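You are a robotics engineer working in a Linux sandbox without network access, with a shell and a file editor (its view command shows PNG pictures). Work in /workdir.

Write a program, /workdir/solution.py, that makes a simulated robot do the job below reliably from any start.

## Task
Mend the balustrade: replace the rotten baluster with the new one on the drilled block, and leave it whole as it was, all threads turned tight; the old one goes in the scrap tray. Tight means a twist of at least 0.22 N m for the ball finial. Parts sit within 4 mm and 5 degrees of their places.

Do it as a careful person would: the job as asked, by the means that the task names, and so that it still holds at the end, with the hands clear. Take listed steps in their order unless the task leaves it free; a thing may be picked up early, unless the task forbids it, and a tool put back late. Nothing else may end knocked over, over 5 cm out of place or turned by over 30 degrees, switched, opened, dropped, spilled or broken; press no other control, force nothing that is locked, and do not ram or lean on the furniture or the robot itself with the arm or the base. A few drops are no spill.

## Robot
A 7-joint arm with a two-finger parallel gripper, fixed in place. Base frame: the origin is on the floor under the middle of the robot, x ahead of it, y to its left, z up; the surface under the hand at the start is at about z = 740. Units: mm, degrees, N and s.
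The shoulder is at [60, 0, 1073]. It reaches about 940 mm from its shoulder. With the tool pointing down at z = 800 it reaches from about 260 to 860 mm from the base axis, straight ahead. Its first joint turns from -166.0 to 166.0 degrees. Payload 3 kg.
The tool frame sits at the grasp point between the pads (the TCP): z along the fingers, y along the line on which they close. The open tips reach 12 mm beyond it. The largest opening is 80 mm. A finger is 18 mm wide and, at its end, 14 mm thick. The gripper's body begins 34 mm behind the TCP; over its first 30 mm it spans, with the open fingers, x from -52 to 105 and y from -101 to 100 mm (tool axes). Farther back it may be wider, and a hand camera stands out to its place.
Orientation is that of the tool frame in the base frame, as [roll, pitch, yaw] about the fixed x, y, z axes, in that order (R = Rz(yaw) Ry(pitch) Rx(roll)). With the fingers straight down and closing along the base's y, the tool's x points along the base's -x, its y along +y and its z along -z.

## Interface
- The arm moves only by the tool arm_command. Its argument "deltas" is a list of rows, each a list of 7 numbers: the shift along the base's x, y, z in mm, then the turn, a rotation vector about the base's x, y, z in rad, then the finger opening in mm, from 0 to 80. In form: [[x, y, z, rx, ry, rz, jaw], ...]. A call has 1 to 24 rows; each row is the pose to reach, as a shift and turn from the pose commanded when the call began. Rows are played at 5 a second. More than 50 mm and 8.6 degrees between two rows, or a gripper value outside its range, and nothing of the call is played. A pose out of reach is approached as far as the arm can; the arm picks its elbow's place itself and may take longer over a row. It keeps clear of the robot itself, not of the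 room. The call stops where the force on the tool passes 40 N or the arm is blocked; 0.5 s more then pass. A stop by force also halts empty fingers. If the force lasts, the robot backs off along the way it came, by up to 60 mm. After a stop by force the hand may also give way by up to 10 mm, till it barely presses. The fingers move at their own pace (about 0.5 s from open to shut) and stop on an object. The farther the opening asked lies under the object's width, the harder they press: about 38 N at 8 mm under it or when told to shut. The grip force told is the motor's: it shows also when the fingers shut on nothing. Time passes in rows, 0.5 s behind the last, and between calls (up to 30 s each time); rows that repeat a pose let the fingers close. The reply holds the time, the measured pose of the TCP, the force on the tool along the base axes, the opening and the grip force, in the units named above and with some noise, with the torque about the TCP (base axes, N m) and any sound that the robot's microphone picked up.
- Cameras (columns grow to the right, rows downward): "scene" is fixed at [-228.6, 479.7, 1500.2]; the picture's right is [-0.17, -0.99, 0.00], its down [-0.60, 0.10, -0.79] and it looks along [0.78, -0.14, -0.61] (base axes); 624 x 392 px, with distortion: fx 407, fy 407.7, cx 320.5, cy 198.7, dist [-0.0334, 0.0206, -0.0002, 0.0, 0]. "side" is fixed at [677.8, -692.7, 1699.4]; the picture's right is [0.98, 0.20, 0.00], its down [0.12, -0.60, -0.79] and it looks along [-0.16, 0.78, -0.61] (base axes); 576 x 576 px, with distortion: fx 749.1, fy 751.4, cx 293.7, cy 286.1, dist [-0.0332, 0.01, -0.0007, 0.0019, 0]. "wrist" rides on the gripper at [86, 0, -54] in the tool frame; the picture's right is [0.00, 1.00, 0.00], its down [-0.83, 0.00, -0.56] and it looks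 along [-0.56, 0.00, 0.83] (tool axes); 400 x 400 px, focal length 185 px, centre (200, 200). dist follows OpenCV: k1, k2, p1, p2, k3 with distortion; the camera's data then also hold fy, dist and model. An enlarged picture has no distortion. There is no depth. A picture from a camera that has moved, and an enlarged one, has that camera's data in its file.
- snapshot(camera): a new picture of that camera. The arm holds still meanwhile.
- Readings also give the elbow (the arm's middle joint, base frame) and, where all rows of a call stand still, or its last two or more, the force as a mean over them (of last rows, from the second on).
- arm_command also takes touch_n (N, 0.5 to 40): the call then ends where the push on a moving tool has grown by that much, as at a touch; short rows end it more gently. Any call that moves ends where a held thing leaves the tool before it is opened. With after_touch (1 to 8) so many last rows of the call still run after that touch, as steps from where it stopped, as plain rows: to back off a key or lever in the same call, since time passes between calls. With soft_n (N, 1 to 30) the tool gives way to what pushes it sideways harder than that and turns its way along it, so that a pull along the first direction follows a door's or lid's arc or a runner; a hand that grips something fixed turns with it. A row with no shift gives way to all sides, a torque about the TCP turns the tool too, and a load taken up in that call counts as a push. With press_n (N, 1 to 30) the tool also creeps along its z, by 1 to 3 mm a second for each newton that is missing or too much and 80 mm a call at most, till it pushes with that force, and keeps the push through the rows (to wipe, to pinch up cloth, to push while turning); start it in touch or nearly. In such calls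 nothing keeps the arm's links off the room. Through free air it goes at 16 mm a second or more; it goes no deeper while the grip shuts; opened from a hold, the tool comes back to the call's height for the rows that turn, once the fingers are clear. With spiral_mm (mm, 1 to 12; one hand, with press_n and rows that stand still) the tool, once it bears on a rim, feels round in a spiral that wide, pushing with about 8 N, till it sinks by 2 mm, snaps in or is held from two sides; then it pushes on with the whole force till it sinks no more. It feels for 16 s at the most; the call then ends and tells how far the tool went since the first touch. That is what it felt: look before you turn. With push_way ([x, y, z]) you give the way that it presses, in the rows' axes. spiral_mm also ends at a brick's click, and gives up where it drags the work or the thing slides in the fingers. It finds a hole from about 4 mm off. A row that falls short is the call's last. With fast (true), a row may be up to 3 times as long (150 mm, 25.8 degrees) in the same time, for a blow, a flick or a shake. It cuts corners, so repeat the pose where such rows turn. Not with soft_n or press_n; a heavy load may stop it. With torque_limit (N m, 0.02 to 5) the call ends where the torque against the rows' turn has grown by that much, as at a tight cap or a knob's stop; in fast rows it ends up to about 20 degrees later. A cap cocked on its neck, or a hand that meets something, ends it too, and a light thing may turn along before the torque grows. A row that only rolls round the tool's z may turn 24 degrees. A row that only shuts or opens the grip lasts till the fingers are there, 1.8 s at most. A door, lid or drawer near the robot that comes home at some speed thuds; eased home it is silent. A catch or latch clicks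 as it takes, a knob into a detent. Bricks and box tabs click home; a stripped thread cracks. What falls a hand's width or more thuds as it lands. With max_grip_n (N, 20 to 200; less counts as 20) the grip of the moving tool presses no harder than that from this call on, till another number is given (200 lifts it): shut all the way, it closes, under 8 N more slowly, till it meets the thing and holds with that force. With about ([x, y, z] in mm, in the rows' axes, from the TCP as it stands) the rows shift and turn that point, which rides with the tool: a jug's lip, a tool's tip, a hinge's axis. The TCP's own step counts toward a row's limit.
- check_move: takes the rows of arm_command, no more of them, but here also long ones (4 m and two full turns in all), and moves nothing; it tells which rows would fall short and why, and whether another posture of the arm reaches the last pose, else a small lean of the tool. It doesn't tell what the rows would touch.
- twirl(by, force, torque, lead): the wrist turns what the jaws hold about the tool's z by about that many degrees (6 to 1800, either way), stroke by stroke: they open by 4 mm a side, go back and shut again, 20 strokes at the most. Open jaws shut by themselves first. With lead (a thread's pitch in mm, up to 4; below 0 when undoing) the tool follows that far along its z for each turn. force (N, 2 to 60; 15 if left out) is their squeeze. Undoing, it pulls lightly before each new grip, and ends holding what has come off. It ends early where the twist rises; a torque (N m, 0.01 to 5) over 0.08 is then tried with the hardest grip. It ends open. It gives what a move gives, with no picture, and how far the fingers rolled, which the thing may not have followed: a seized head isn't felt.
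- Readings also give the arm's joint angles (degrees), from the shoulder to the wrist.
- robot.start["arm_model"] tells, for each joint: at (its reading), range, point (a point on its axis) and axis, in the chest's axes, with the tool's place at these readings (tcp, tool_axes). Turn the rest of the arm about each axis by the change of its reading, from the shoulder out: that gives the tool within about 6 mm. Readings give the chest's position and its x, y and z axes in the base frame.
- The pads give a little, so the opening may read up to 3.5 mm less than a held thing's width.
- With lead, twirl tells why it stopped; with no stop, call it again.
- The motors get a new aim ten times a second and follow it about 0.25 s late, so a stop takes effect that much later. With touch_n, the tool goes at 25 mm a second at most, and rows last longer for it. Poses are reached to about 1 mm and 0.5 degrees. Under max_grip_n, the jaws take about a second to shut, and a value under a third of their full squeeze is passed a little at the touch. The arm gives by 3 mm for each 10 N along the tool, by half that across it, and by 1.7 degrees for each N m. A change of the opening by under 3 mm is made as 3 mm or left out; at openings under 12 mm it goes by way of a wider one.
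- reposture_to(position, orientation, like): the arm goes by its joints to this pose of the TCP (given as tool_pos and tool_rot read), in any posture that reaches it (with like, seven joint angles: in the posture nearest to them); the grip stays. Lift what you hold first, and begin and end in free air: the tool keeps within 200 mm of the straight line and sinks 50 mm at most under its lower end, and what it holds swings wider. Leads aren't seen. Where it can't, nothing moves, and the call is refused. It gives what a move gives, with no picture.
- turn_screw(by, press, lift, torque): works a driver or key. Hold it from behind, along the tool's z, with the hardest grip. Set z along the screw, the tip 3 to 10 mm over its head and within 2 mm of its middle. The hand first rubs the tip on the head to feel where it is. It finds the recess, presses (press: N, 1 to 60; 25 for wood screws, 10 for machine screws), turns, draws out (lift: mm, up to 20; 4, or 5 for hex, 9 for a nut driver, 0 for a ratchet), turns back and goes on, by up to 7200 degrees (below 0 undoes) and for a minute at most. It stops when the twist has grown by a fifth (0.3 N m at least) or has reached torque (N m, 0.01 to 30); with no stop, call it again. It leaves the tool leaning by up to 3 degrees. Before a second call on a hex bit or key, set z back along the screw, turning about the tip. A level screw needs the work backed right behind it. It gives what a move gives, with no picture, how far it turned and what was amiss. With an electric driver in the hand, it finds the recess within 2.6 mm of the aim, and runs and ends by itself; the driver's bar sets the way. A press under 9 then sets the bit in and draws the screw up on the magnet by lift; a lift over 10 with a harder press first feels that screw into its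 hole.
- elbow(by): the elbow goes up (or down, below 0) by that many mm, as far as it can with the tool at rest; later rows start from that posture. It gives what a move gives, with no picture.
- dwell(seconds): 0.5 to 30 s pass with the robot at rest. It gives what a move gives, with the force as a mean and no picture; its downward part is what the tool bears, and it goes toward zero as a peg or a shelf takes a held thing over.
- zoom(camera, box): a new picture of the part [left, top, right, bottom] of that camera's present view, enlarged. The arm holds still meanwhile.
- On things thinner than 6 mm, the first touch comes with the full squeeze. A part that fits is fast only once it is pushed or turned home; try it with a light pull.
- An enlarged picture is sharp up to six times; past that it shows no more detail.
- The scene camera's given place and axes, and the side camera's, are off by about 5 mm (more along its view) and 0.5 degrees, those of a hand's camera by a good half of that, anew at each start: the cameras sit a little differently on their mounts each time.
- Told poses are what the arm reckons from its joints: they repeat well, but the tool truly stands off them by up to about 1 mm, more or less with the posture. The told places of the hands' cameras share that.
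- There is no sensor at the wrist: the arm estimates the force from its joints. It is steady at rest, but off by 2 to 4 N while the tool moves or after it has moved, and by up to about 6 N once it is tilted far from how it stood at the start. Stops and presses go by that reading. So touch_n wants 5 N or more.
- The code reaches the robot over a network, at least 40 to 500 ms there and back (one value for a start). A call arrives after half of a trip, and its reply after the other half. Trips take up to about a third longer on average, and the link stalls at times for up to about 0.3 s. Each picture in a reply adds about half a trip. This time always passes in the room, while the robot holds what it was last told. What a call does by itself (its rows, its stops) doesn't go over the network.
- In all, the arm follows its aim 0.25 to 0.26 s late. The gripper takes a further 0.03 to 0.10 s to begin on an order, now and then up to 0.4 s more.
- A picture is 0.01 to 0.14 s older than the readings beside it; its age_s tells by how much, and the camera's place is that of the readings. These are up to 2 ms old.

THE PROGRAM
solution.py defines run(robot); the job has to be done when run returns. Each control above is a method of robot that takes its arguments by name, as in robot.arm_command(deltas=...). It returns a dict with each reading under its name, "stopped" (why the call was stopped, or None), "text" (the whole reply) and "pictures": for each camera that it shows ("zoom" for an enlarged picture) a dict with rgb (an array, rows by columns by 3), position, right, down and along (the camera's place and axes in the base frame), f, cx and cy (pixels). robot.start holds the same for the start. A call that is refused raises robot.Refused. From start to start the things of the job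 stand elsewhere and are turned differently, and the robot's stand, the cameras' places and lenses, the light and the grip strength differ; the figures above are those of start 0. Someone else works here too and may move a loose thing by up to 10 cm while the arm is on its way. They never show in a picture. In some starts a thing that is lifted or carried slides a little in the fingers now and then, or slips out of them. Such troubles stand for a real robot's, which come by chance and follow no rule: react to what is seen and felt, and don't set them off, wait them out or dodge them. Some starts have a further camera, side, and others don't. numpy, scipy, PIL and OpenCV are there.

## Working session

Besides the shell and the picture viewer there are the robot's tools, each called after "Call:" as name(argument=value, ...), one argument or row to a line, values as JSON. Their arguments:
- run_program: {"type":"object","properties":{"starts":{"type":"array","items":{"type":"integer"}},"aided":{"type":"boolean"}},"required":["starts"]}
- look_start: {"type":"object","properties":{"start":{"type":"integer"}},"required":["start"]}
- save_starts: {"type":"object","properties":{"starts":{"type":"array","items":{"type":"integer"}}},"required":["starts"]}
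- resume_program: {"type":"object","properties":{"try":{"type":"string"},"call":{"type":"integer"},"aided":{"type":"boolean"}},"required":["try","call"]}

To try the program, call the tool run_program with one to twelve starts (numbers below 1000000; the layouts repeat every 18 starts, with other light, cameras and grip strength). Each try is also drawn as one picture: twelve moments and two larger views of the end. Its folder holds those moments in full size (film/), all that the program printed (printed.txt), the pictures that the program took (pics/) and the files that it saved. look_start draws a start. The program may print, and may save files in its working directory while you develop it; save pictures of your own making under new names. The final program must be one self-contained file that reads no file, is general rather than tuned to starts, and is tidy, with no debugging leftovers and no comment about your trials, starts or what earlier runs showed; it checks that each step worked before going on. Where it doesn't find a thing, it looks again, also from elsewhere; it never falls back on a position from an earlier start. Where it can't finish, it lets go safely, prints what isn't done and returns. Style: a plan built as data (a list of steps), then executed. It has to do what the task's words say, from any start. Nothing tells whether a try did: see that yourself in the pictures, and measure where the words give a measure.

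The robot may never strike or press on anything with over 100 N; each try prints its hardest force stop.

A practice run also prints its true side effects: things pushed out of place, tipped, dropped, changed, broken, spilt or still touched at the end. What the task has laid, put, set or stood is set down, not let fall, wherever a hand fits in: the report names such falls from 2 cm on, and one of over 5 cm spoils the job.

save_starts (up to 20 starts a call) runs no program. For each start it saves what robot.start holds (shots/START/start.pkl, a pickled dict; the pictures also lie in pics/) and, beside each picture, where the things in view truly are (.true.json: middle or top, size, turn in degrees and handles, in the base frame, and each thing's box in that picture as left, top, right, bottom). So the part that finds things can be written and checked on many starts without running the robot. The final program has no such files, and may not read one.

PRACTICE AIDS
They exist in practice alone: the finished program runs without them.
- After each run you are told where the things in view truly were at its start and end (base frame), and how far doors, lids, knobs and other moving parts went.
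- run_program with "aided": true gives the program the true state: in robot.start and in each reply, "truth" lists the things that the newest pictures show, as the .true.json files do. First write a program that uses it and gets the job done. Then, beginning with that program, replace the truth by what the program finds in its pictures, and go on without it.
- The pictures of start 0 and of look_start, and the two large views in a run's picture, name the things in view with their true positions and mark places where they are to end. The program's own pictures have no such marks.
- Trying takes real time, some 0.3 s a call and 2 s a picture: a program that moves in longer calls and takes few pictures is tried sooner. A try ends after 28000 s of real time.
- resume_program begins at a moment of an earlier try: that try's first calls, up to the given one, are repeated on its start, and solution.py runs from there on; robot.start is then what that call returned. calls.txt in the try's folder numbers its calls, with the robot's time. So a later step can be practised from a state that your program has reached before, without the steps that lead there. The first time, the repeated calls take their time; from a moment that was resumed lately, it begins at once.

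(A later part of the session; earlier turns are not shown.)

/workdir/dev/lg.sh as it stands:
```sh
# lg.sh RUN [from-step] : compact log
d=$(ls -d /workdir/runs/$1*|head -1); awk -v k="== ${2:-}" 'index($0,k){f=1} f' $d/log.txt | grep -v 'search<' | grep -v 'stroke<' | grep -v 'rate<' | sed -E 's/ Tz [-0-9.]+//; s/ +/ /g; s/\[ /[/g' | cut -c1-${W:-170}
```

```bash
cd /workdir; ls runs | tail -5; grep -c FORCE runs/080_start408/log.txt; W=130 sh dev/lg.sh 080 11 | grep 'fit\|!!\|choose\|==\|rake' | grep -v "find_anew v.* sill" | head -40; awk 'length>120{print FILENAME": "FNR}' src/*.py
```

```text
078_start415
079_start404
080_start408
081_start410
082_start415
0
809.3 #374 == 11 screw the second finial tight
809.3 #376 choose rake_out 20 [90. 0. 0.]
819.7 #377 hop<travel<rake_out 14 [815.8 96.6 826.3] F [0.8 0.5 0.2] w 0.0 J 6 56 1 67 -1 56 -81 sw -1
822.6 #378 rake_out<reach_for<take 9 {'touch_n': 6} [816.1 96.8 781.9] F [0.4 1.2 1.5] w 0.0 J 6 61 1 65 -2 53 -81 sw -1
826.3 #379 rake_out<reach_for<take 12 {'touch_n': 16} [817.1 31.9 786.5] F [-1. 2.7 7.8] w 0.0 J 1 59 1 67 -2 52 -86 sw -1
827.5 #380 move<rake_out<reach_for 3 [815.6 31.2 826.2] F [0.8 1.1 -1.6] w 0.0 J 1 55 1 69 -2 55 -86 sw -1
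847.7 #392 choose reach_for 47 [95.1 -44. 0. ]
854.3 #394 fit46 confirm<locate v11 second finial 1 0.91 [807.2 20.5 758.5] yaw -175.3 tilt 86.0 d [-0.8 0.9 1.5] 
858.3 #397 fit47 confirm<reach_for v12 second finial 1 0.89 [807.5 20.1 758.5] yaw -175.3 tilt 85.9 d [0.2 -0.3 0. ] 
863.9 #401 choose parking 194 [68.5 30. -0.1]
867.0 #403 fit48 check_hold<set_down v13 second finial 1 0.88 [799.6 109.8 827.9] yaw 158.7 tilt 12.1 d [-0.4 -0.7 -0.3] 
894.6 #418 choose reach_for 70 [-11.9 0. 0. ]
902.2 #420 fit72 confirm<locate v19 second finial 1 0.95 [798.6 106.1 771.3] yaw -0.0 tilt 0.1 d [0. 0.5 1.4] 
906.2 #423 fit73 confirm<reach_for v20 second finial 1 0.94 [798.4 105.8 771.1] yaw -0.0 tilt 0.2 d [-0.2 -0.3 -0.2] 
924.4 #430 fit74 confirm<locate v21 sill 7 0.89 [514.7 413. 741.2] yaw 104.8 tilt 0.0 d [-0.7 -1.2 0.1] 
924.4 #431 fit75 sight_guides<start_thread v22 guides 1 0.79 [514. 412.2 741.2] yaw 104.8 tilt 0.0 d [-0.7 -0.8 0. ] 
925.5 #433 fit76 check_hold<hover v23 second finial 1 0.82 [479.7 542.4 987. ] yaw -105.9 tilt 0.5 d [0.2 -0. -0.3] 
940.0 #440 choose reach_for -11 [242.3 0. 0. ]
949.0 #443 fit77 confirm<locate v24 sill 8 0.84 [514.1 412.2 741.1] yaw 105.0 tilt 0.0 d [0.1 0. -0.1] 
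949.0 #443 fit78 confirm<locate v24 second finial 1 0.89 [478.8 542.2 978.9] yaw 105.0 tilt 0.0 d [-0.2 -0.4 0.7] 
953.0 #446 fit79 confirm<reach_for v25 second finial 1 0.85 [478.9 542.7 979.6] yaw 105.0 tilt 0.2 d [0.1 0.5 0.7] 
1025.0 #475 choose reach_for -17 [113.3 0. 0. ]
1027.0 #477 fit80 confirm<locate v26 sill 8 0.87 [513.8 412.9 741.3] yaw 105.3 tilt 0.0 d [-0.3 0.7 0.2] 
1027.0 #477 fit81 confirm<locate v26 second finial 1 0.92 [477.7 542.8 972.7] yaw 105.3 tilt 0.1 d [-0.1 -0.4 0.6] 
1031.0 #480 fit82 confirm<reach_for v27 second finial 1 0.91 [478.2 542.3 973.1] yaw 105.3 tilt 0.1 d [0.5 -0.5 0.5] 
1045.3 #494 fit83 confirm<locate v28 sill 8 0.92 [513.2 413.3 742. ] yaw 105.3 tilt 0.0 d [-0.5 0.4 0.7] 
1045.3 #494 fit84 confirm<locate v28 second finial 1 0.94 [477.7 542.6 973. ] yaw 105.3 tilt 0.1 d [-0.1 -0.1 0.3] 
1045.3 #494 choose reach_for -15 [113.5 0. 0. ]
1047.6 #496 fit85 confirm<locate v29 sill 8 0.90 [513.6 413.3 741.9] yaw 105.3 tilt 0.0 d [0.3 0. -0.1] 
1047.6 #496 fit86 confirm<locate v29 second finial 1 0.92 [477.6 542.4 973.2] yaw 105.3 tilt 0.2 d [-0.2 -0.2 0.3] 
1051.6 #499 fit87 confirm<reach_for v30 second finial 1 0.92 [477.8 542.1 972.9] yaw 105.3 tilt 0.2 d [0.2 -0.3 -0.2] 
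1066.3 #513 fit88 confirm<locate v31 sill 8 0.80 [513.1 413.4 742.5] yaw 105.2 tilt 0.0 d [-0.5 0.2 0.6] 
1066.3 #513 fit89 confirm<locate v31 second finial 1 0.94 [477.7 542.5 973.3] yaw 105.2 tilt 0.2 d [0. 0.1 0.2] 
1066.3 #513 choose reach_for -13 [113.5 0. 0. ]
1068.5 #515 fit90 confirm<locate v32 sill 8 0.83 [513.6 413.5 742.2] yaw 105.3 tilt 0.0 d [0.5 0.1 -0.4] 
1068.5 #515 fit91 confirm<locate v32 second finial 1 0.91 [477.7 542.4 973. ] yaw 105.3 tilt 0.3 d [-0.1 -0.1 0.1] 
1072.4 #518 fit92 confirm<reach_for v33 second finial 1 0.96 [477.8 542.2 973.1] yaw 105.3 tilt 0.3 d [0.1 -0.2 0.1] 
1088.6 #532 fit93 confirm<locate v34 sill 8 0.68 [513. 413.7 742.4] yaw 105.2 tilt 0.0 d [-0.6 0.2 0.2] 
1088.6 #532 fit94 confirm<locate v34 second finial 1 0.94 [477.6 542.6 973.1] yaw 105.2 tilt 0.4 d [0.1 0.2 0.1] 
1088.6 #532 choose reach_for -14 [113.5 0. 0. ]
```

```bash
cd /workdir && for s in 403 406 409 413; do echo "-- $s"; W=130 sh dev/lg.sh 078_start$s 8 | awk '/== 9 /{exit} 1' | grep '!!\|choose\|check_hold\|hop<travel<swivel' | sed -E 's/F \[[^]]*\]//' ; done
```

```text
-- 403
699.5 #284 choose reach_for 57 [203.2 0. 0. ]
717.8 #293 choose seat_yaw 12 [229.2 -0.2 0.2]
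722.9 #295 !! put the new baluster in: dropped new baluster at [438. 360. 953.]
759.5 #310 choose reach_for 67 [116.2 0. 0. ]
790.5 #319 choose swivel 167 [142.1 -80. 0. ]
804.6 #320 hop<travel<swivel 24 [131.2 421.4 945.9]  w 24.1 J 111 27 -10 115 -40 105 -27 sw 1
806.3 #321 hop<travel<swivel 4 [130.9 420.9 889.7]  w 24.1 J 109 34 -9 113 -39 101 -24 sw 1
806.3 #322 fit110 check_hold<swivel v60 new baluster 1 0.90 [130.1 421.7 847. ] yaw -128.1 tilt 9.7 d [0.1 0.2 -0.3] 
828.4 #337 fit111 check_hold<swivel v61 new baluster 1 0.95 [121.7 428. 843.2] yaw -128.1 tilt 0.8 d [2.3 0.8 0.1] 
828.4 #338 choose seat_yaw 7 [189.3 -0.8 -0.3]
842.1 #344 fit114 check_hold<hover v64 new baluster 1 0.95 [586.6 514.2 860.1] yaw -81.2 tilt 0.1 d [-0.2 -0.8 -1.6] 
849.7 #347 fit115 check_hold<enter v65 new baluster 1 0.96 [587. 514.8 848.6] yaw -81.2 tilt 0.2 d [0.1 0.1 1.3] 
-- 406
633.4 #275 choose reach_for 78 [-86. 0. 0.]
649.6 #285 choose seat_yaw 12 [-11.4 0.2 -0.3]
652.6 #287 !! put the new baluster in: dropped new baluster at [593. 36. 953.]
680.0 #305 choose reach_for 78 [-36. 0. 0.]
709.9 #314 choose seat_yaw 13 [-11.4 0.3 -0.1]
716.8 #319 fit73 check_hold<hover v49 new baluster 1 0.97 [793.9 261.3 860.4] yaw 24.6 tilt 0.7 d [0.5 -0.5 0.1] 
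724.0 #322 fit74 check_hold<enter v50 new baluster 1 0.96 [793.6 261.8 846.2] yaw 24.5 tilt 0.2 d [0.2 -0. -0.3] 
-- 409
748.2 #349 choose reach_for 78 [-72. 0. 0.]
765.5 #359 choose seat_yaw 12 [-56.3 -0.2 0.2]
769.7 #361 !! put the new baluster in: dropped new baluster at [595. 176. 906.]
800.9 #379 choose reach_for 78 [-21.9 0. 0. ]
833.1 #388 choose seat_yaw 12 [-56.4 -0.3 -0.1]
840.6 #393 fit73 check_hold<hover v49 new baluster 1 0.96 [827.4 172.3 859.6] yaw -34.8 tilt 0.1 d [-0.3 -0.3 -1.2] 
848.7 #397 fit74 check_hold<enter v50 new baluster 1 0.97 [827.5 172.2 848. ] yaw -34.8 tilt 0.1 d [0.3 0.1 0.9] 
-- 413
492.4 #226 choose reach_for 78 [-64.4 0. 0. ]
511.2 #236 choose seat_yaw 13 [13.4 -0.2 -0. ]
515.0 #238 !! put the new baluster in: dropped new baluster at [727. 80. 953.]
545.7 #251 choose rake_out -17 [186.8 24. 0. ]
608.7 #268 choose rake_out -21 [186.5 24. 0. ]
672.1 #285 choose rake_out -22 [186.3 24. 0. ]
737.4 #302 choose rake_out -23 [185.8 24. 0. ]
802.9 #319 choose reach_for -33 [95.4 0. 0. ]
833.5 #328 choose swivel 83 [139.9 80. 0. ]
846.8 #329 hop<travel<swivel 24 [627.8 219.8 983.7]  w 24.4 J -13 56 28 68 37 113 -126 sw -18
848.7 #330 hop<travel<swivel 6 [627.7 220.2 888.4]  w 24.4 J -11 65 26 64 32 110 -131 sw -19
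848.7 #331 fit195 check_hold<swivel v67 new baluster 1 0.95 [629.2 219.9 845.5] yaw -130.1 tilt 9.2 d [0.4 0.4 -0.3] 
869.7 #347 fit196 check_hold<swivel v68 new baluster 1 0.89 [638.7 209.4 840.3] yaw -130.5 tilt 1.1 d [0.6 0.5 -1.2] 
869.7 #348 choose seat_yaw 7 [43.3 0.7 -0.6]
881.9 #354 fit199 check_hold<hover v71 new baluster 1 0.96 [471.9 208.1 858.5] yaw 133.2 tilt 0.6 d [0.1 0.4 -0.6] 
888.8 #357 fit200 check_hold<enter v72 new baluster 1 0.96 [472.1 207.9 846.7] yaw 133.2 tilt 0.2 d [0.1 0.3 -0.1] 
```

```bash
cd /workdir; ls; ls runs 2>/dev/null | tail; cat dev/mk.sh; wc -l src/*.py
```

```text
dev
pics
runs
shots
solution.py
src
start0
078_start409
078_start410
078_start411
078_start412
078_start413
078_start415
079_start404
080_start408
081_start410
082_start415
# mk.sh [final] | mk.sh RUNDIR FIRSTSTEP ENDSTEP
cd /workdir
if [ "$1" = final ]; then cat src/[1-9]*.py > solution.py; else cat src/[1-9]*.py dev/debug.py > solution.py; fi
if [ -n "$2" ]; then d=$(ls -d /workdir/runs/$1*); echo "_RESUME = ('$d', $2, $3)" >> solution.py; basename $d; grep -m1 "== $2 " $d/log.txt; fi
python3 -c "import solution"; rm -rf __pycache__
if [ -n "$DROPS" ]; then echo "_DROPS[:] = [$DROPS]" >> solution.py; fi
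   264 src/10_geometry.py
   111 src/20_parts.py
   214 src/30_vision.py
   129 src/40_search.py
   288 src/50_arm.py
   311 src/60_job.py
   587 src/70_skills.py
   223 src/90_plan.py
  2127 total
```

```bash
cd /workdir; cp -r src dev/src_v8; sh dev/mk.sh final; sed -n 1,380p solution.py
```

```text
"""Mends a balustrade: takes it apart, swaps its rotten baluster for the new one and screws it together again.

Each thing is found by fitting a model of its outline to the pictures. The steps stand in PLAN, at the end.
"""
import copy
import functools
import itertools
import math

import cv2
import numpy as np
from scipy import ndimage
from scipy.spatial import cKDTree
from scipy.spatial.transform import Rotation

# ---------------------------------------------------------------- geometry

UP = np.array([0.0, 0.0, 1.0])
TOOL_DOWN = np.diag([-1.0, 1.0, -1.0])
SHOULDER = np.array([60.0, 0.0, 1073.0])
BENCH_Z = 740.0


def vec(*xyz):
    return np.array(xyz, float)


def unit(v):
    return v / max(np.linalg.norm(v), 1e-9)


def wrap(angle, middle=0.0, period=360.0):
    return (angle - middle + period / 2) % period - period / 2 + middle


def heading(angle):
    return vec(math.cos(math.radians(angle)), math.sin(math.radians(angle)), 0)


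def bearing(v):
    return math.degrees(math.atan2(v[1], v[0]))


def azimuth(point):
    return bearing(point - SHOULDER)


def around_robot(side, radius, z=BENCH_Z):
    return SHOULDER * [1, 1, 0] + radius * heading(side) + z * UP


def turn(rotvec):
    return Rotation.from_rotvec(rotvec).as_matrix()


def yawed(angle):
    return turn(UP * math.radians(angle))


def tipped(angle, slope=0.0):
    """A turn about x by angle, then about y by slope."""
    return Rotation.from_euler("xy", [angle, slope], degrees=True).as_matrix()


def swing(a, b):
    """The smallest rotation that takes direction a to direction b."""
    axis = np.cross(a, b)
    return turn(unit(axis) * math.atan2(np.linalg.norm(axis), a @ b))


def angle_between(a, b):
    return math.degrees(math.atan2(np.linalg.norm(np.cross(a, b)), a @ b))


class Box:
    """A block with rounded edges."""

    def __init__(self, low, high, rounding=0.5):
        self.low, self.high, self.rounding = vec(*low), vec(*high), rounding

    def edges(self, eye, spacing):
        middle, half = (self.low + self.high) / 2, (self.high - self.low) / 2
        core = half - self.rounding
        eye, axes, found = eye - middle, np.eye(3), []
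        for k in range(3):
            i, j = (k + 1) % 3, (k + 2) % 3
            count = max(2, int(2 * half[k] / spacing))
            run = np.outer(np.linspace(-1, 1, count) * max(core[k] - 2, 0), axes[k])
            for si in (-1, 1):
                for sj in (-1, 1):
                    facing = int(si * eye[i] > half[i]) + int(sj * eye[j] > half[j])
                    if facing == 0:
                        continue
                    corner = si * core[i] * axes[i] + sj * core[j] * axes[j]
                    out = unit(si * axes[i] + sj * axes[j])
                    if facing == 1:
                        normal = unit(np.cross(axes[k], eye - corner))
                        out = normal * np.sign(normal @ out)
                    weight = 1.0 if facing == 1 else 0.5 / max(1.0, self.rounding)
                    found.append(edge_rows(middle + corner + self.rounding * out + run, axes[k], weight))
        return found

    def blocks(self, points, eye):
        inset = 0.3 + 0.35 * self.rounding
        ray = eye - points
        ray[np.abs(ray) < 1e-9] = 1e-9
        a, b = (self.low + inset - points) / ray, (self.high - inset - points) / ray
        enter, leave = np.minimum(a, b).max(1), np.maximum(a, b).min(1)
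        return (leave > np.maximum(enter, 0)) & (enter < 1)

    def distance(self, points):
        """How far points lie outside the block; below zero inside it."""
        out = np.maximum(self.low - points, points - self.high)
        return np.linalg.norm(np.maximum(out, 0), axis=1) + np.minimum(out.max(1), 0)

    def fill(self, spacing):
        lines = [np.linspace(a, b, int((b - a) / spacing) + 2) for a, b in zip(self.low, self.high)]
        return np.stack(np.meshgrid(*lines), -1).reshape(-1, 3)


class Pan(Box):
    """A shallow open box; it hides nothing that lies in it."""

    def blocks(self, points, eye):
        return np.zeros(len(points), bool)


class Lathe:
    """A turned solid about an upright axis; the profile lists (radius, height) from the foot up."""

    def __init__(self, profile, x=0.0):
        self.profile, self.origin = np.array(profile, float), vec(x, 0, 0)

    def edges(self, eye, spacing):
        eye = eye - self.origin
        rho, towards = math.hypot(eye[0], eye[1]) + 1e-9, math.atan2(eye[1], eye[0])
        rings = np.vstack([[0, self.profile[0, 1]], self.profile, [0, self.profile[-1, 1]]])
        steps = np.diff(rings, axis=0)
        lengths = np.linalg.norm(steps, axis=1)
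        normals = np.c_[steps[:, 1], -steps[:, 0]] / lengths[:, None]
        found = []
        for (r, z), (dr, dz), (nr, nz), length in zip(rings, steps, normals, lengths):
            cosine = (r - nz * (eye[2] - z) / nr) / rho if nr > 1e-6 else 2
            if abs(cosine) < 1:
                count = max(1, round(length / spacing))
                s = (np.arange(count) + 0.5) / count
                for phi in (towards + math.acos(cosine), towards - math.acos(cosine)):
                    out = vec(math.cos(phi), math.sin(phi), 0)
                    points = np.outer(r + s * dr, out) + np.outer(z + s * dz, UP)
                    found.append(edge_rows(self.origin + points, unit(dr * out + dz * UP), 1.0))
        for (r, z), below, above in zip(rings[1:-1], normals, normals[1:]):
            if below[0] * above[1] - below[1] * above[0] <= 0:
                continue
            phi = np.linspace(0, 2 * math.pi, max(10, int(2 * math.pi * r / spacing)), endpoint=False)
            seen = sum((n[0] * (rho * np.cos(phi) - r) + n[1] * (eye[2] - z) > 0) * 1 for n in (below, above))
            weight = np.where(seen == 1, 1.0, np.where((seen == 2) & (below @ above < 0.4), 0.5, 0.0))
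            found.append(circle_rows(self.origin + z * UP, r, phi + towards, weight)[weight > 0])
        return found

    def blocks(self, points, eye):
        start, ray = points - self.origin, eye - points
        a = (ray[:, :2] ** 2).sum(1) + 1e-9
        b = (ray[:, :2] * start[:, :2]).sum(1)
        root = b * b - a * ((start[:, :2] ** 2).sum(1) - self.profile[:, 0].max() ** 2)
        hit = np.zeros(len(points), bool)
        near = np.flatnonzero(root > 0)
        ends = np.clip((-b[near, None] + np.sqrt(root[near, None]) * [-1, 1]) / a[near, None], 0, 1)
        s = ends[:, :1] + np.diff(ends) * np.linspace(0, 1, 24)
        path = start[near, None] + s[..., None] * ray[near, None]
        radius = np.interp(path[..., 2], self.profile[:, 1], self.profile[:, 0], left=0, right=0)
        inside = (path[..., 2] > self.profile[0, 1] + 0.2) & (path[..., 2] < self.profile[-1, 1] - 0.2)
        hit[near] = (inside & (np.hypot(path[..., 0], path[..., 1]) < radius - 0.3)).any(1)
        return hit

    def fill(self, spacing):
        heights = np.linspace(self.profile[0, 1], self.profile[-1, 1], int(np.ptp(self.profile[:, 1]) / spacing) + 2)
        radii = np.interp(heights, self.profile[:, 1], self.profile[:, 0])
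        ring = np.array([heading(a) for a in range(0, 360, 45)] + [vec(0, 0, 0)])
        return self.origin + np.concatenate([r * ring + z * UP for r, z in zip(radii, heights)])


class Bound(Lathe):
    """A rough hull of a thing whose outline is not used."""

    def edges(self, eye, spacing):
        return []


class Hole:
    """The mouth of a drilled hole in a face that looks up (side 1) or down (side -1)."""

    def __init__(self, x, z, radius, side=1):
        self.centre, self.radius, self.side = vec(x, 0, z), radius, side

    def edges(self, eye, spacing):
        if (eye[2] - self.centre[2]) * self.side <= 0:
            return []
        return [circle_rows(self.centre, self.radius, np.linspace(0, 2 * math.pi, 20, endpoint=False), 1.0)]

    def blocks(self, points, eye):
        return np.zeros(len(points), bool)

    def fill(self, spacing):
        return self.centre[None]


def edge_rows(points, tangents, weights):
    """Edge samples as rows of point, tangent and weight."""
    rows = np.empty((len(points), 7))
    rows[:, :3], rows[:, 3:6], rows[:, 6] = points, tangents, weights
    return rows


def circle_rows(centre, radius, phi, weights):
    c, s = np.cos(phi), np.sin(phi)
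    return edge_rows(centre + radius * np.c_[c, s, 0 * c], np.c_[-s, c, 0 * c], weights)


class Body:
    """A rigid thing: solids in its own frame, with that frame's origin and axes in the base frame."""

    def __init__(self, name, solids, origin=(0, 0, 0), axes=None, tint="wood"):
        self.name, self.solids, self.tint = name, solids, tint
        self.origin, self.axes = vec(*origin), np.eye(3) if axes is None else axes

    def at(self, origin, axes):
        return Body(self.name, self.solids, origin, axes, self.tint)

    def world(self, local):
        return self.origin + np.asarray(local, float) @ self.axes.T

    def local(self, world):
        return (world - self.origin) @ self.axes

    def pose(self):
        return self.origin.copy(), self.axes.copy()

    def put(self, origin, axes):
        self.origin, self.axes = origin.copy(), axes.copy()

    def yaw(self):
        return bearing(self.axes[:, 0])

    def tilt(self):
        return angle_between(self.axes[:, 2], UP)

    def edges(self, eye, spacing):
        eye = self.local(eye)
        rows = np.vstack([np.zeros((0, 7))] + [e for s in self.solids for e in s.edges(eye, spacing)])
        return edge_rows(self.world(rows[:, :3]), rows[:, 3:6] @ self.axes.T, rows[:, 6])

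    def blocks(self, points, eye):
        points, eye = self.local(points), self.local(eye)
        return np.any([s.blocks(points, eye) for s in self.solids], axis=0)

    def fill(self, spacing):
        return self.world(np.vstack([s.fill(spacing) for s in self.solids]))


def move_together(bodies, pivot, shift, rotation):
    for body in bodies:
        body.put(pivot + shift + rotation @ (body.origin - pivot), rotation @ body.axes)


# ---------------------------------------------------------------- the parts (mm)

STUD_X = (-135.0, 135.0)
SOCKET_X = (-81.0, -27.0, 27.0, 81.0)
SILL_TOP, POST_TOP, STUD_TOP = 36.0, 166.0, 211.0
BELLY_Z, SHOULDER_Z, TIP_Z = 42.0, 65.0, 77.5   # a baluster's bellies, shoulders and tenon tips, from its middle
FINIAL_FOOT = 28.6                      # from the middle of the ball down to the finial's foot
THREAD_PITCH, THREAD_DEPTH = 1.25, 7.5
BLOCK_TOP, TRAY_FLOOR = 24.0, 4.0
HALF_TURN = np.arange(0, 180, 7.5)
BALUSTER_RESTS = ([(90, 0, 0)] + [(0, 0, level) for level in (0, 14, BLOCK_TOP, SILL_TOP)]
                  + [(tilt, 0, level) for tilt in (84, 70, 50, 25) for level in (0, 18, SILL_TOP)])
RAIL_RESTS = [(0, 0, 0), (90, 0, 0), (0, 0, POST_TOP + 14)] + [(0, slope, 0) for slope in range(6, 60, 8)]

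HALF_BALUSTER = [(11.2, 1.2), (10.5, 2.6), (7, 6.4), (8.2, 16), (13, 41), (12.3, 47.4), (8.2, 53.2), (11.4, 56.2),
                 (11.4, SHOULDER_Z), (6.1, SHOULDER_Z + 0.01), (6.1, 71), (5.4, 73.5), (3.5, TIP_Z)]


class Kind:
    """A sort of part: its solids, and how it is gripped.

    grip: from its origin up to the grip; width: between the pads; opening: of the fingers on their way to it;
    depth: of its seat; rests: how it may come to rest after a fall, as tilt, slope and level over the bench.
    The first rest is the one in which it lies flat.
    """

    def __init__(self, solids, tint="wood", grip=0.0, width=0.0, opening=0.0, depth=0.0, rests=()):
        self.solids, self.tint, self.rests = solids, tint, rests
        self.grip, self.width, self.opening, self.depth = grip, width, opening, depth
        self.round = isinstance(solids[0], Lathe)
        self.points = np.vstack([solid.fill(5) for solid in solids])
        self.hull = Box(self.points.min(0), self.points.max(0))

    def height(self, tilt=0.0, slope=0.0):
        """How high its origin is over what it rests on, when it is tipped like this."""
        return -(self.points @ tipped(tilt, slope).T)[:, 2].min()


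STUDS = {x: Lathe([(4, POST_TOP), (4, STUD_TOP - 2), (2.9, STUD_TOP)], x) for x in STUD_X}
SOCKETS = {x: Hole(x, SILL_TOP, 6.5) for x in SOCKET_X}
SILL = Kind([Box((-165, -42.5, 0), (165, 42.5, SILL_TOP)), *STUDS.values(), *SOCKETS.values()]
            + [Box((x - 17, -17, SILL_TOP), (x + 17, 17, POST_TOP)) for x in STUD_X])
BALUSTER = Kind([Lathe([(r, -z) for r, z in HALF_BALUSTER[::-1]] + HALF_BALUSTER)],
                grip=51, width=24.5, opening=42, depth=12.5, rests=BALUSTER_RESTS)
DRILLED_RAIL = Kind([Box((-160, -19, -7), (160, 19, 7))]
                    + [Hole(x, 7, 5) for x in STUD_X] + [Hole(x, 7, 6.5) for x in SOCKET_X],
                    grip=8, width=38, opening=52, depth=45, rests=RAIL_RESTS)
HANDRAIL = Kind([Box((-172.5, -25, -11), (172.5, 25, 11), 2.0)] + [Hole(x, 11, 5) for x in STUD_X],
                grip=4, width=50, opening=64, depth=31, rests=RAIL_RESTS)
FINIAL = Kind([Lathe([(15, -FINIAL_FOOT), (15, -23.8), (7.5, -17.1), (8.2, -14.8), (13.5, -10.2), (16.7, -3.1),
                      (17, 2.9), (13.7, 11.2), (8, 15.6), (2.3, 17.1)])],
              width=33.5, opening=52, depth=2,
              rests=[(tilt, 0, level) for tilt in (86, 0, 180) for level in (0, SILL_TOP, POST_TOP + 36)])
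BLOCK = Kind([Bound([(48, 0), (48, BLOCK_TOP)])], tint="grey")
TRAY = Kind([Pan((-59, -104, 0), (59, 104, 29), 1.5)], tint="red")
TRAY_HOLLOW = Box((-48, -93, 1), (48, 93, 99))


class Part(Body):
    """A thing of the job.

    base is the part that carries it and home its place on the sill; slack is how many degrees a finial is undone.
    A part that has fallen is still to be set down properly, wherever it has landed.
    """

    def __init__(self, name, kind, home=None):
        super().__init__(name, kind.solids, tint=kind.tint)
        self.kind, self.home, self.base, self.slack, self.fallen = kind, home, None, 0.0, False

    def set_on(self, base, place):
        self.base = base
        self.put(base.world(place), base.axes)

    def lies(self):
        return self.tilt() > 12

    def is_upended(self):
        """Whether a rail stands on its edge, or a finial on its ball."""
        return self.kind is FINIAL and self.tilt() > 150 or not self.kind.round and abs(self.axes[2, 1]) > 0.5

    def long_axis(self):
        return self.axes[:, 2 if self.kind.round and not self.is_upended() else 0]

    def turns(self):
        """The turns about the upright that make the part look different."""
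        if abs(self.axes[2, 2]) < 0.98 if self.kind.round else abs(self.axes[2, 0]) > 0.05:
            return np.r_[HALF_TURN, HALF_TURN + 180]
        return [0.0] if self.kind.round else HALF_TURN

    def is_righted_by(self, grip):
        """Whether the hand, from this grip, can turn the lying part upright and still stay off the bench."""
        head = self.axes[:, 2]
        if self.kind is BALUSTER:
            return abs(self.local(grip.position)[2]) > 25
        lean = grip.lean - math.degrees(math.atan2(-head @ heading(grip.yaw), head[2]))
        return -68 < lean < 48 and abs(grip.axes[:, 1] @ head) < 0.2

    def opening(self):
        """How wide the fingers are on their way to the part; a lying finial may be taken end to end."""
        return self.kind.opening + 12 * (self.kind is FINIAL and self.lies())

    def grip_point(self):
        return self.world(self.kind.grip * UP)

    def guides(self):
        """The studs or the socket that the part goes onto."""
        if not self.kind.round:
            return list(STUDS.values())
        return [{**STUDS, **SOCKETS}[self.home[0]]]



# ---------------------------------------------------------------- pictures

def ramp(values, low, high):
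    return np.clip((values - low) / (high - low), 0, 1).astype(np.float32)
```

```bash
cd /workdir; sed -n 381,720p solution.py
```

```text
def log_colours(rgb):
    """Brightness, warmth and yellowness; a change of light only shifts the first."""
    r, g, b = np.log(rgb).transpose(2, 0, 1)
    return np.dstack([(r + g + b) / 3, r - g, g - b])


class Camera:
    """How far a camera truly sits from its told place, in its own axes, and how it renders the bench."""

    def __init__(self):
        self.shift, self.rotation, self.bench_colour = np.zeros(3), np.eye(3), None

    def learn_bench(self, views):
        """The bench top is the large bluish green surface in front of the robot."""
        x, y = np.meshgrid(np.arange(-200, 1000, 10.0), np.arange(-900, 900, 10.0))
        plane = np.dstack([x, y, np.full_like(x, BENCH_Z)])
        near = np.abs(np.hypot(x, y) - 675) < 325
        colours = np.vstack([v.sample(v.colour, v.project(plane)[0])[near & v.shows(plane)] for v in views])
        colours = colours[colours[:, 0] <= np.percentile(colours[:, 0], 85)]
        middle = np.median(colours[colours[:, 1] <= np.percentile(colours[:, 1], 15)], axis=0)
        for _ in range(5):
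            middle = np.median(colours[(np.abs(colours - middle) < [0.8, 0.07, 0.1]).all(1)], axis=0)
        self.bench_colour = middle


class View:
    """One picture with its camera."""

    def __init__(self, picture, camera, hand):
        self.camera, self.hand, self.tints = camera, hand, {}
        self.told_eye = vec(*picture["position"])
        self.told_axes = Rotation.from_matrix(np.array([picture[k] for k in ("right", "down", "along")]).T).as_matrix()
        self.f, self.centre = float(picture["f"]), vec(picture["cx"], picture["cy"]) - 0.5
        self.rgb = np.ascontiguousarray(picture["rgb"], np.uint8)
        if picture.get("dist") is not None:
            lens, plain = (np.array([[self.f, 0, self.centre[0]], [0, fy, self.centre[1]], [0, 0, 1]])
                           for fy in (picture.get("fy", self.f), self.f))
            self.rgb = cv2.undistort(self.rgb, lens, np.array(picture["dist"], float), None, plain)
        rgb = self.rgb.astype(np.float32)
        self.colour = log_colours(cv2.GaussianBlur(rgb + 10, (0, 0), 0.8))
        self.relief = 1.2 * cv2.GaussianBlur(log_colours(rgb + 30), (0, 0), 0.8)    # keeps dark edges in place
        self.size = vec(self.rgb.shape[1], self.rgb.shape[0])

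    @property
    def eye(self):
        return self.told_eye + self.told_axes @ self.camera.shift

    @property
    def axes(self):
        return self.told_axes @ self.camera.rotation

    def project(self, points):
        local = (points - self.eye) @ self.axes
        depth = np.maximum(local[..., 2], 1e-3)
        return self.centre + self.f * local[..., :2] / depth[..., None], depth

    def shows(self, points, margin=2):
        pixels, depth = self.project(points)
        return (depth > 20) & np.all((pixels > margin) & (pixels < self.size - 1 - margin), -1)

    def sample(self, image, pixels):
        return cv2.remap(image, pixels.astype(np.float32), None, cv2.INTER_LINEAR, borderMode=cv2.BORDER_REPLICATE)

    def tint(self, name):
        """For each pixel, from 0 to 1, how much it looks like bench, wood, red plastic or grey wood."""
        if not self.tints:
            light, warm, yellow = (self.colour - self.camera.bench_colour).transpose(2, 0, 1)
            red = ramp(warm - yellow, 0.36, 0.5) * ramp(warm, 0.35, 0.5)
            bench = self.bench_mask(light, warm, yellow)
            self.tints = {"bench": bench, "red": red, "wood": ramp(warm, 0.15, 0.36) * (1 - red),
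                          "grey": ramp(warm, 0.4, 0.2) * (1 - bench)}
        return self.tints[name]

    def bench_mask(self, light, warm, yellow):
        """Plainly green pixels, and the worn patches that join them without a sharp edge."""
        calm = cv2.GaussianBlur(warm + 0.12 * np.maximum(light, 0), (0, 0), 1.2)
        loose = (calm < 0.22) & (np.abs(yellow - 0.02) < 0.12) & (light > -1.0) & (self.clear_of([]) > 0)
        plain = ndimage.binary_opening(loose & (calm < 0.1), np.ones((3, 3)))
        patches, count = ndimage.label(loose & (ndimage.gaussian_gradient_magnitude(light, 0.8) < 0.035))
        green = np.r_[0, ndimage.mean(plain, patches, np.arange(1, count + 1))] > 0.5
        return cv2.morphologyEx((plain | green[patches]).astype(np.float32), cv2.MORPH_CLOSE, np.ones((3, 3)))

    def clear_of(self, bodies):
        """0 where the gripper or one of the bodies covers the picture, 1 elsewhere."""
        mask = np.ones(self.rgb.shape[:2], np.float32)
        for body in bodies + self.hand:
            for solid in body.solids:
                pixels, depth = self.project(body.world(solid.fill(15)))
                if (depth > 10).any():
                    cv2.fillConvexPoly(mask, cv2.convexHull(pixels[depth > 10].astype(np.int32)), 0)
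        return mask

    def tint_at(self, name, points, clear):
        """A tint at a grid of points, and where the picture shows them."""
        pixels = self.project(points)[0]
        seen = self.shows(points) * self.sample(clear, pixels)
        return self.sample(self.tint(name), pixels) * seen, seen

    def outline(self, bodies, others):
        """The samples of the bodies' edges that this picture should show."""
        eye = self.eye
        spacing = max(2.0, 7 * np.linalg.norm(bodies[0].origin - eye) / self.f)
        rows = np.vstack([body.edges(eye, spacing) for body in bodies])
        rows = rows[self.shows(rows[:, :3], 4)]
        for body in bodies + others + self.hand:
            if len(rows):
                rows = rows[~body.blocks(rows[:, :3], eye)]
        return rows


class EdgeSearch:
    """How strong the picture's edges are across each sample of a model's outline."""

    STEPS = 48

    def __init__(self, view, rows, body, reach):
        points, self.weight = rows[:, :3], rows[:, 6]
        pixels, depth = view.project(points)
        tangent = view.project(points + 0.1 * rows[:, 3:6])[0] - pixels
        tangent /= np.linalg.norm(tangent, axis=1, keepdims=True) + 1e-9
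        normal = tangent[:, ::-1] * [1, -1]
        pixel = depth / view.f
        self.noise = np.hypot(0.15, 0.45 * pixel)
        self.step = np.maximum(reach / self.STEPS, pixel / 3)
        offsets = np.arange(-self.STEPS, self.STEPS + 1) * (self.step / pixel)[:, None]
        across = pixels[:, None] + offsets[..., None] * normal[:, None]
        gap = np.maximum(1.0, self.step / pixel)[:, None, None] * normal[:, None]
        change = sum(view.sample(view.relief, across + gap + k * tangent[:, None])
                     - view.sample(view.relief, across - gap + k * tangent[:, None]) for k in (-2, 0, 2)) / 3
        self.strength = np.linalg.norm(change * [1.0, 1.6, 1.0], axis=2)
        if body.tint == "wood":     # lines drawn on the bench are no edges of it
            self.strength *= 1 - np.minimum(*(view.sample(view.tint("bench"), across + k * gap) for k in (-4, 4)))

        local = (points - view.eye) @ view.axes
        by_local = np.c_[normal, -(normal * local[:, :2]).sum(1) / local[:, 2]]
        by_world = by_local @ view.axes.T
        self.by_body = np.c_[by_world, np.cross(points - body.origin, by_world)]
        self.by_camera = -np.c_[by_local, np.cross(local, by_local)]

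    def peaks(self, count=4):
        """The strongest edges across each sample: their offsets in mm and how much they count."""
        s = self.strength
        height = np.where((s[:, 1:-1] > s[:, :-2]) & (s[:, 1:-1] >= s[:, 2:]), s[:, 1:-1], 0)
        index = np.argsort(-height, axis=1)[:, :count]
        before, top, after = (np.take_along_axis(s, index + k, 1) for k in range(3))
        between = np.clip(0.5 * (before - after) / np.minimum(before - 2 * top + after, -1e-9), -1, 1)
        height = np.take_along_axis(height, index, 1)
        return (index + 1 + between - self.STEPS) * self.step[:, None], height ** 2 / (height ** 2 + 0.06 ** 2)

    def score(self, changes):
        """For each change of pose, how well the outline would lie on edges."""
        worth = ndimage.maximum_filter1d(self.strength / (self.strength + 0.12), 5, axis=1)
        worth -= worth.mean(1, keepdims=True)
        keep = np.arange(0, len(worth), 1 + len(worth) // 250)
        index = np.rint(changes @ self.by_body[keep].T / self.step[keep]).astype(int) + self.STEPS
        return (worth[keep, np.clip(index, 0, 2 * self.STEPS)] * self.weight[keep]).sum(1)


def fit(views, bodies, others, spread, axes=np.eye(3), camera=None):
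    """Move the bodies together until their outlines lie on the edges in the pictures.

    spread is how far the pose may be off: mm along the axes, then degrees about them. With camera,
    that camera's seat is corrected too. Returns the share of the outline that was seen, counted
    for the direction in which it holds the bodies worst.
    """
    lead, others = bodies[0], [b for b in others if b not in bodies]
    sigma = np.r_[spread[:3], np.radians(spread[3:]), (3.0,) * 3, (0.006,) * 3] + 1e-7
    if camera is None:
        sigma[6:] = 1e-7
    frame = np.kron(np.eye(2), axes)
    extent = np.linalg.norm(lead.fill(200) - lead.origin, axis=1).max()
    widest = max(3.0, 1.3 * (sigma[:3].max() + extent * sigma[3:6].max()))
    total = np.zeros(12)
    for stage, reach in enumerate((widest, min(widest, 5.0), 3.0, 2.0)):
        outlines = [(view, view.outline(bodies, others)) for view in views]
        searches = [EdgeSearch(view, rows, lead, reach) for view, rows in outlines if len(rows) > 5]
        if not searches:
            return 0.0
        change = np.zeros(12)
        if stage == 0:
            random, width = np.random.default_rng(0), sigma[:6]
            for _ in range(4):
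                tried = change[:6] + np.vstack([np.zeros(6), random.uniform(-1, 1, (2500, 6))]) * width
                change[:6] = tried[np.argmax(sum(s.score(tried @ frame.T) for s in searches))]
                width = width * 0.45
        slopes = np.vstack([np.c_[s.by_body @ frame, s.by_camera * (camera is not None)] for s in searches])
        offsets, worth = (np.vstack(x) for x in zip(*(s.peaks() for s in searches)))
        noise, weight = (np.concatenate([getattr(s, k) for s in searches]) for k in ("noise", "weight"))
        for blur in np.geomspace(reach / 3, reach / 12, 8):
            miss = offsets - (slopes @ change)[:, None]
            share = worth * np.exp(-0.5 * miss ** 2 / (blur ** 2 + 2 * noise[:, None] ** 2))
            share /= share.sum(1, keepdims=True) + 0.15
            w = 0.2 * weight / noise ** 2
            normal = (slopes.T * (w * share.sum(1))) @ slopes + np.diag(sigma ** -2.0)
            pull = slopes.T @ (w * (share * offsets).sum(1)) - total / sigma ** 2
            change = sigma * np.linalg.solve(normal * np.outer(sigma, sigma), pull * sigma)
        total += change
        motion = frame @ change[:6]
        move_together(bodies, lead.origin.copy(), motion[:3], turn(motion[3:]))
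        if camera is not None:
            camera.shift = camera.shift + camera.rotation @ change[6:9]
            camera.rotation = camera.rotation @ turn(change[9:])
    on_edge = ((np.abs(miss) < 0.3 + 2 * noise[:, None]) & (worth > 0.3)).any(1)
    holds = weight[:, None] * (slopes[:, :3] @ axes.T @ lead.axes) ** 2
    return min(on_edge @ weight / (weight.sum() + 3), ((on_edge @ holds + 4) / (holds.sum(0) + 5)).min())


def level_grid(middle, reach, cell, z):
    """Points at height z on a square grid about middle; the first index runs along x."""
    steps = np.arange(-round(reach / cell), round(reach / cell) + 1) * cell
    x, y = np.meshgrid(middle[0] + steps, middle[1] + steps, indexing="ij")
    return np.dstack([x, y, np.full_like(x, z)])


def likely_places(views, bodies, others, reach, turns, count):
    """Shifts and turns on the level that put the bodies on their tint, and their surroundings off it."""
    lead, random, cell = bodies[0], np.random.default_rng(0), 5.0 if reach > 200 else 3.0
    inside = np.vstack([body.fill(7) for body in bodies if body.tint == lead.tint]) - lead.origin
    around = inside[random.integers(len(inside), size=2000)] + [15 * heading(a) for a in random.uniform(0, 360, 2000)]
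    around = around[cKDTree(inside).query(around)[0] > 11][:80]
    points = np.vstack([inside[random.integers(len(inside), size=120)], around])
    weights = np.r_[np.full(120, 1 / 120), np.full(len(around), -0.7 / len(around))]
    heights = np.round((lead.origin[2] + points[:, 2]) / 8) * 8
    rim, half = int(np.hypot(points[:, 0], points[:, 1]).max() / cell) + 2, round(reach / cell)
    hiding = [body for body in others if not isinstance(body.solids[0], Pan)]
    levels, masks = {}, [cv2.erode(view.clear_of(hiding), np.ones((5, 5))) for view in views]
    for z in set(heights):
        grid = level_grid(lead.origin, (half + rim) * cell, cell, z)
        tint, seen = np.sum([view.tint_at(lead.tint, grid, mask) for view, mask in zip(views, masks)], axis=0)
        levels[z] = ((tint + 0.06) / (seen + 0.3)).astype(np.float32)
    scores = np.zeros((len(turns), 2 * half + 1, 2 * half + 1), np.float32)
    for score, angle in zip(scores, turns):
        corners = np.rint(points @ yawed(angle).T / cell).astype(int) + rim
        for (i, j, _), z, weight in zip(corners, heights, weights):
            score += np.float32(weight) * levels[z][i:i + 2 * half + 1, j:j + 2 * half + 1]
    away = np.linalg.norm((level_grid(lead.origin, half * cell, cell, 0) - SHOULDER)[..., :2], axis=2)
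    scores[:, (away < 200) | (away > 1000)] = -1
    places, apart = [], round(20 / cell)
    for _ in range(count):
        k, i, j = np.unravel_index(np.argmax(scores), scores.shape)
        places.append((float(scores[k, i, j]), vec(i - half, j - half, 0) * cell, turns[k]))
        scores[max(k - 2, 0):k + 3, max(i - apart, 0):i + apart + 1, max(j - apart, 0):j + apart + 1] = -1
    return [place for place in places if place[0] > max(0.15, 0.6 * places[0][0])]


def tint_share(views, body, others, name):
    """How much of what the pictures show of a body has this tint."""
    total = np.array([0.0, 3.0])
    for view in views:
        points = body.fill(6)
        points = points[::1 + len(points) // 300]
        for other in others:
            points = points[~other.blocks(points, view.eye)] if other is not body else points
        if len(points):
            inner = view.clear_of([]) * cv2.erode(view.clear_of([]) - view.clear_of([body]), np.ones((3, 3)))
            total += np.sum(view.tint_at(name, points[None], inner), axis=(1, 2))
    return total[0] / total[1]


def search(views, bodies, others, reach, turns, count=5):
    """Put the bodies where they match the pictures best. Returns the share of their outline seen there."""
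    start = [body.pose() for body in bodies]
    best = (0.0, 0.0, start)
    for score, shift, angle in likely_places(views, bodies, others, reach, turns, count):
        move_together(bodies, start[0][0], shift, yawed(angle))
        seen = fit(views, bodies, others, (8, 8, 0, 0, 0, 6 if len(turns) > 1 else 0))
        best = max(best, (seen + score, seen, [body.pose() for body in bodies]), key=lambda b: b[0])
        for body, pose in zip(bodies, start):
            body.put(*pose)
    for body, pose in zip(bodies, best[2]):
        body.put(*pose)
    return best[1]


def fit_held(view, part, others, tool):
    """Fit a part that may have slid down between the fingers or swung about their line. Returns the share seen."""
    (origin, axes), line, found = part.pose(), tool.axes[:, 1], []
    pivot = part.local(tool.backed(-7).position) * UP * (part.kind is BALUSTER)
    skew = 8.0 if part.kind is BALUSTER and not part.is_righted_by(tool) else 0.3   # its middle ring holds no direction
    for swung in (0, -4, 4, -14, 14, -28, 28, -42, 42, -56, 56, -70, 70):
        pinch, turned = origin + axes @ pivot, turn(math.radians(swung) * line) @ axes
        for slid, play in ((0, 1), (3, 2), (7, 2), (11, 2), (15, 2), (20, 3)):
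            part.put(pinch - turned @ pivot - slid * UP, turned)
            spread = (1 + play, 0.5, play, 0.3, play + min(abs(swung) / 4, 7), skew)
            seen = fit([view], [part], others, spread, tool.axes)
            change = (np.linalg.norm(part.world(pivot) - pinch) + 0.5 * angle_between(part.axes[:, 2], axes[:, 2])
                      + 3 / skew * angle_between(part.axes @ axes.T @ line, line))
            found.append((seen + 0.5 * tint_share([view], part, [], part.tint) - 0.004 * change, seen, part.pose()))
        _, seen, pose = max(found, key=lambda entry: entry[0])
        if swung > 0 and seen > 0.75 or swung > 20 and part.kind is not BALUSTER:
            break
    part.put(*pose)
    return seen


class Bench:
    """Where the bench top is free, and how high the things on it stand that have no model."""

    MIDDLE, REACH, CELL, TALL = vec(250, 0, 0), 850.0, 10.0, 270.0

    def __init__(self, views, known, z):
        self.z = z
        self.grid = level_grid(self.MIDDLE, self.REACH, self.CELL, z)
        # The bright hand tints the picture near it, so that part counts half.
        masks = [(view.clear_of([]) + cv2.erode(view.clear_of([]), np.ones((131, 41)))) / 2 for view in views]
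        height = np.full(self.grid.shape[:2], self.TALL)
        for level in np.arange(self.TALL - 15, -1, -15):
            open_air = [view.tint_at("bench", self.grid + level * UP, mask)[0] for view, mask in zip(views, masks)]
            height[np.sum(open_air, axis=0) > 0.9] = level
        patches, _ = ndimage.label(ndimage.binary_opening(height == 0, np.ones((5, 5))))
        large = (np.bincount(patches.ravel()) > 150)[patches] & (patches > 0)
        top = cv2.fillConvexPoly(np.zeros(large.shape, np.uint8), cv2.convexHull(np.argwhere(large)[:, ::-1]), 1) > 0
        height[self.distance_to(known) < 30] = 0
        height = ndimage.grey_opening(height, 2)
        self.room, self.inland = self.distance_from(~top | (height > 0)), self.distance_from(~top)
        radius = np.linalg.norm(self.grid[..., :2] - SHOULDER[:2], axis=2)
        beyond = top[self.cells(SHOULDER + 0.85 * (self.grid - SHOULDER))] & (radius > 760)
        height[(ndimage.distance_transform_edt(top) < 3) & ~beyond | (radius > 1000)] = 0
        self.height = height
        flank = ndimage.minimum_filter(height, 3)
        self.points = np.vstack([(self.grid + level * UP)[(height >= level) & (flank < level + 15)]
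                                 for level in np.arange(15, self.TALL + 1, 15)])

    def cells(self, points):
        index = np.rint((points[..., :2] - self.grid[0, 0, :2]) / self.CELL).astype(int)
        return tuple(np.moveaxis(np.clip(index, 0, len(self.grid) - 1), -1, 0))

    def distance_to(self, bodies):
        """For each cell, how far it lies from the ground that the bodies cover."""
        covered = np.zeros(self.grid.shape[:2], bool)
        for body in bodies:
            covered[self.cells(body.fill(7))] = True
        return self.distance_from(covered)

    def distance_from(self, cells):
        return ndimage.distance_transform_edt(~cells) * self.CELL
```

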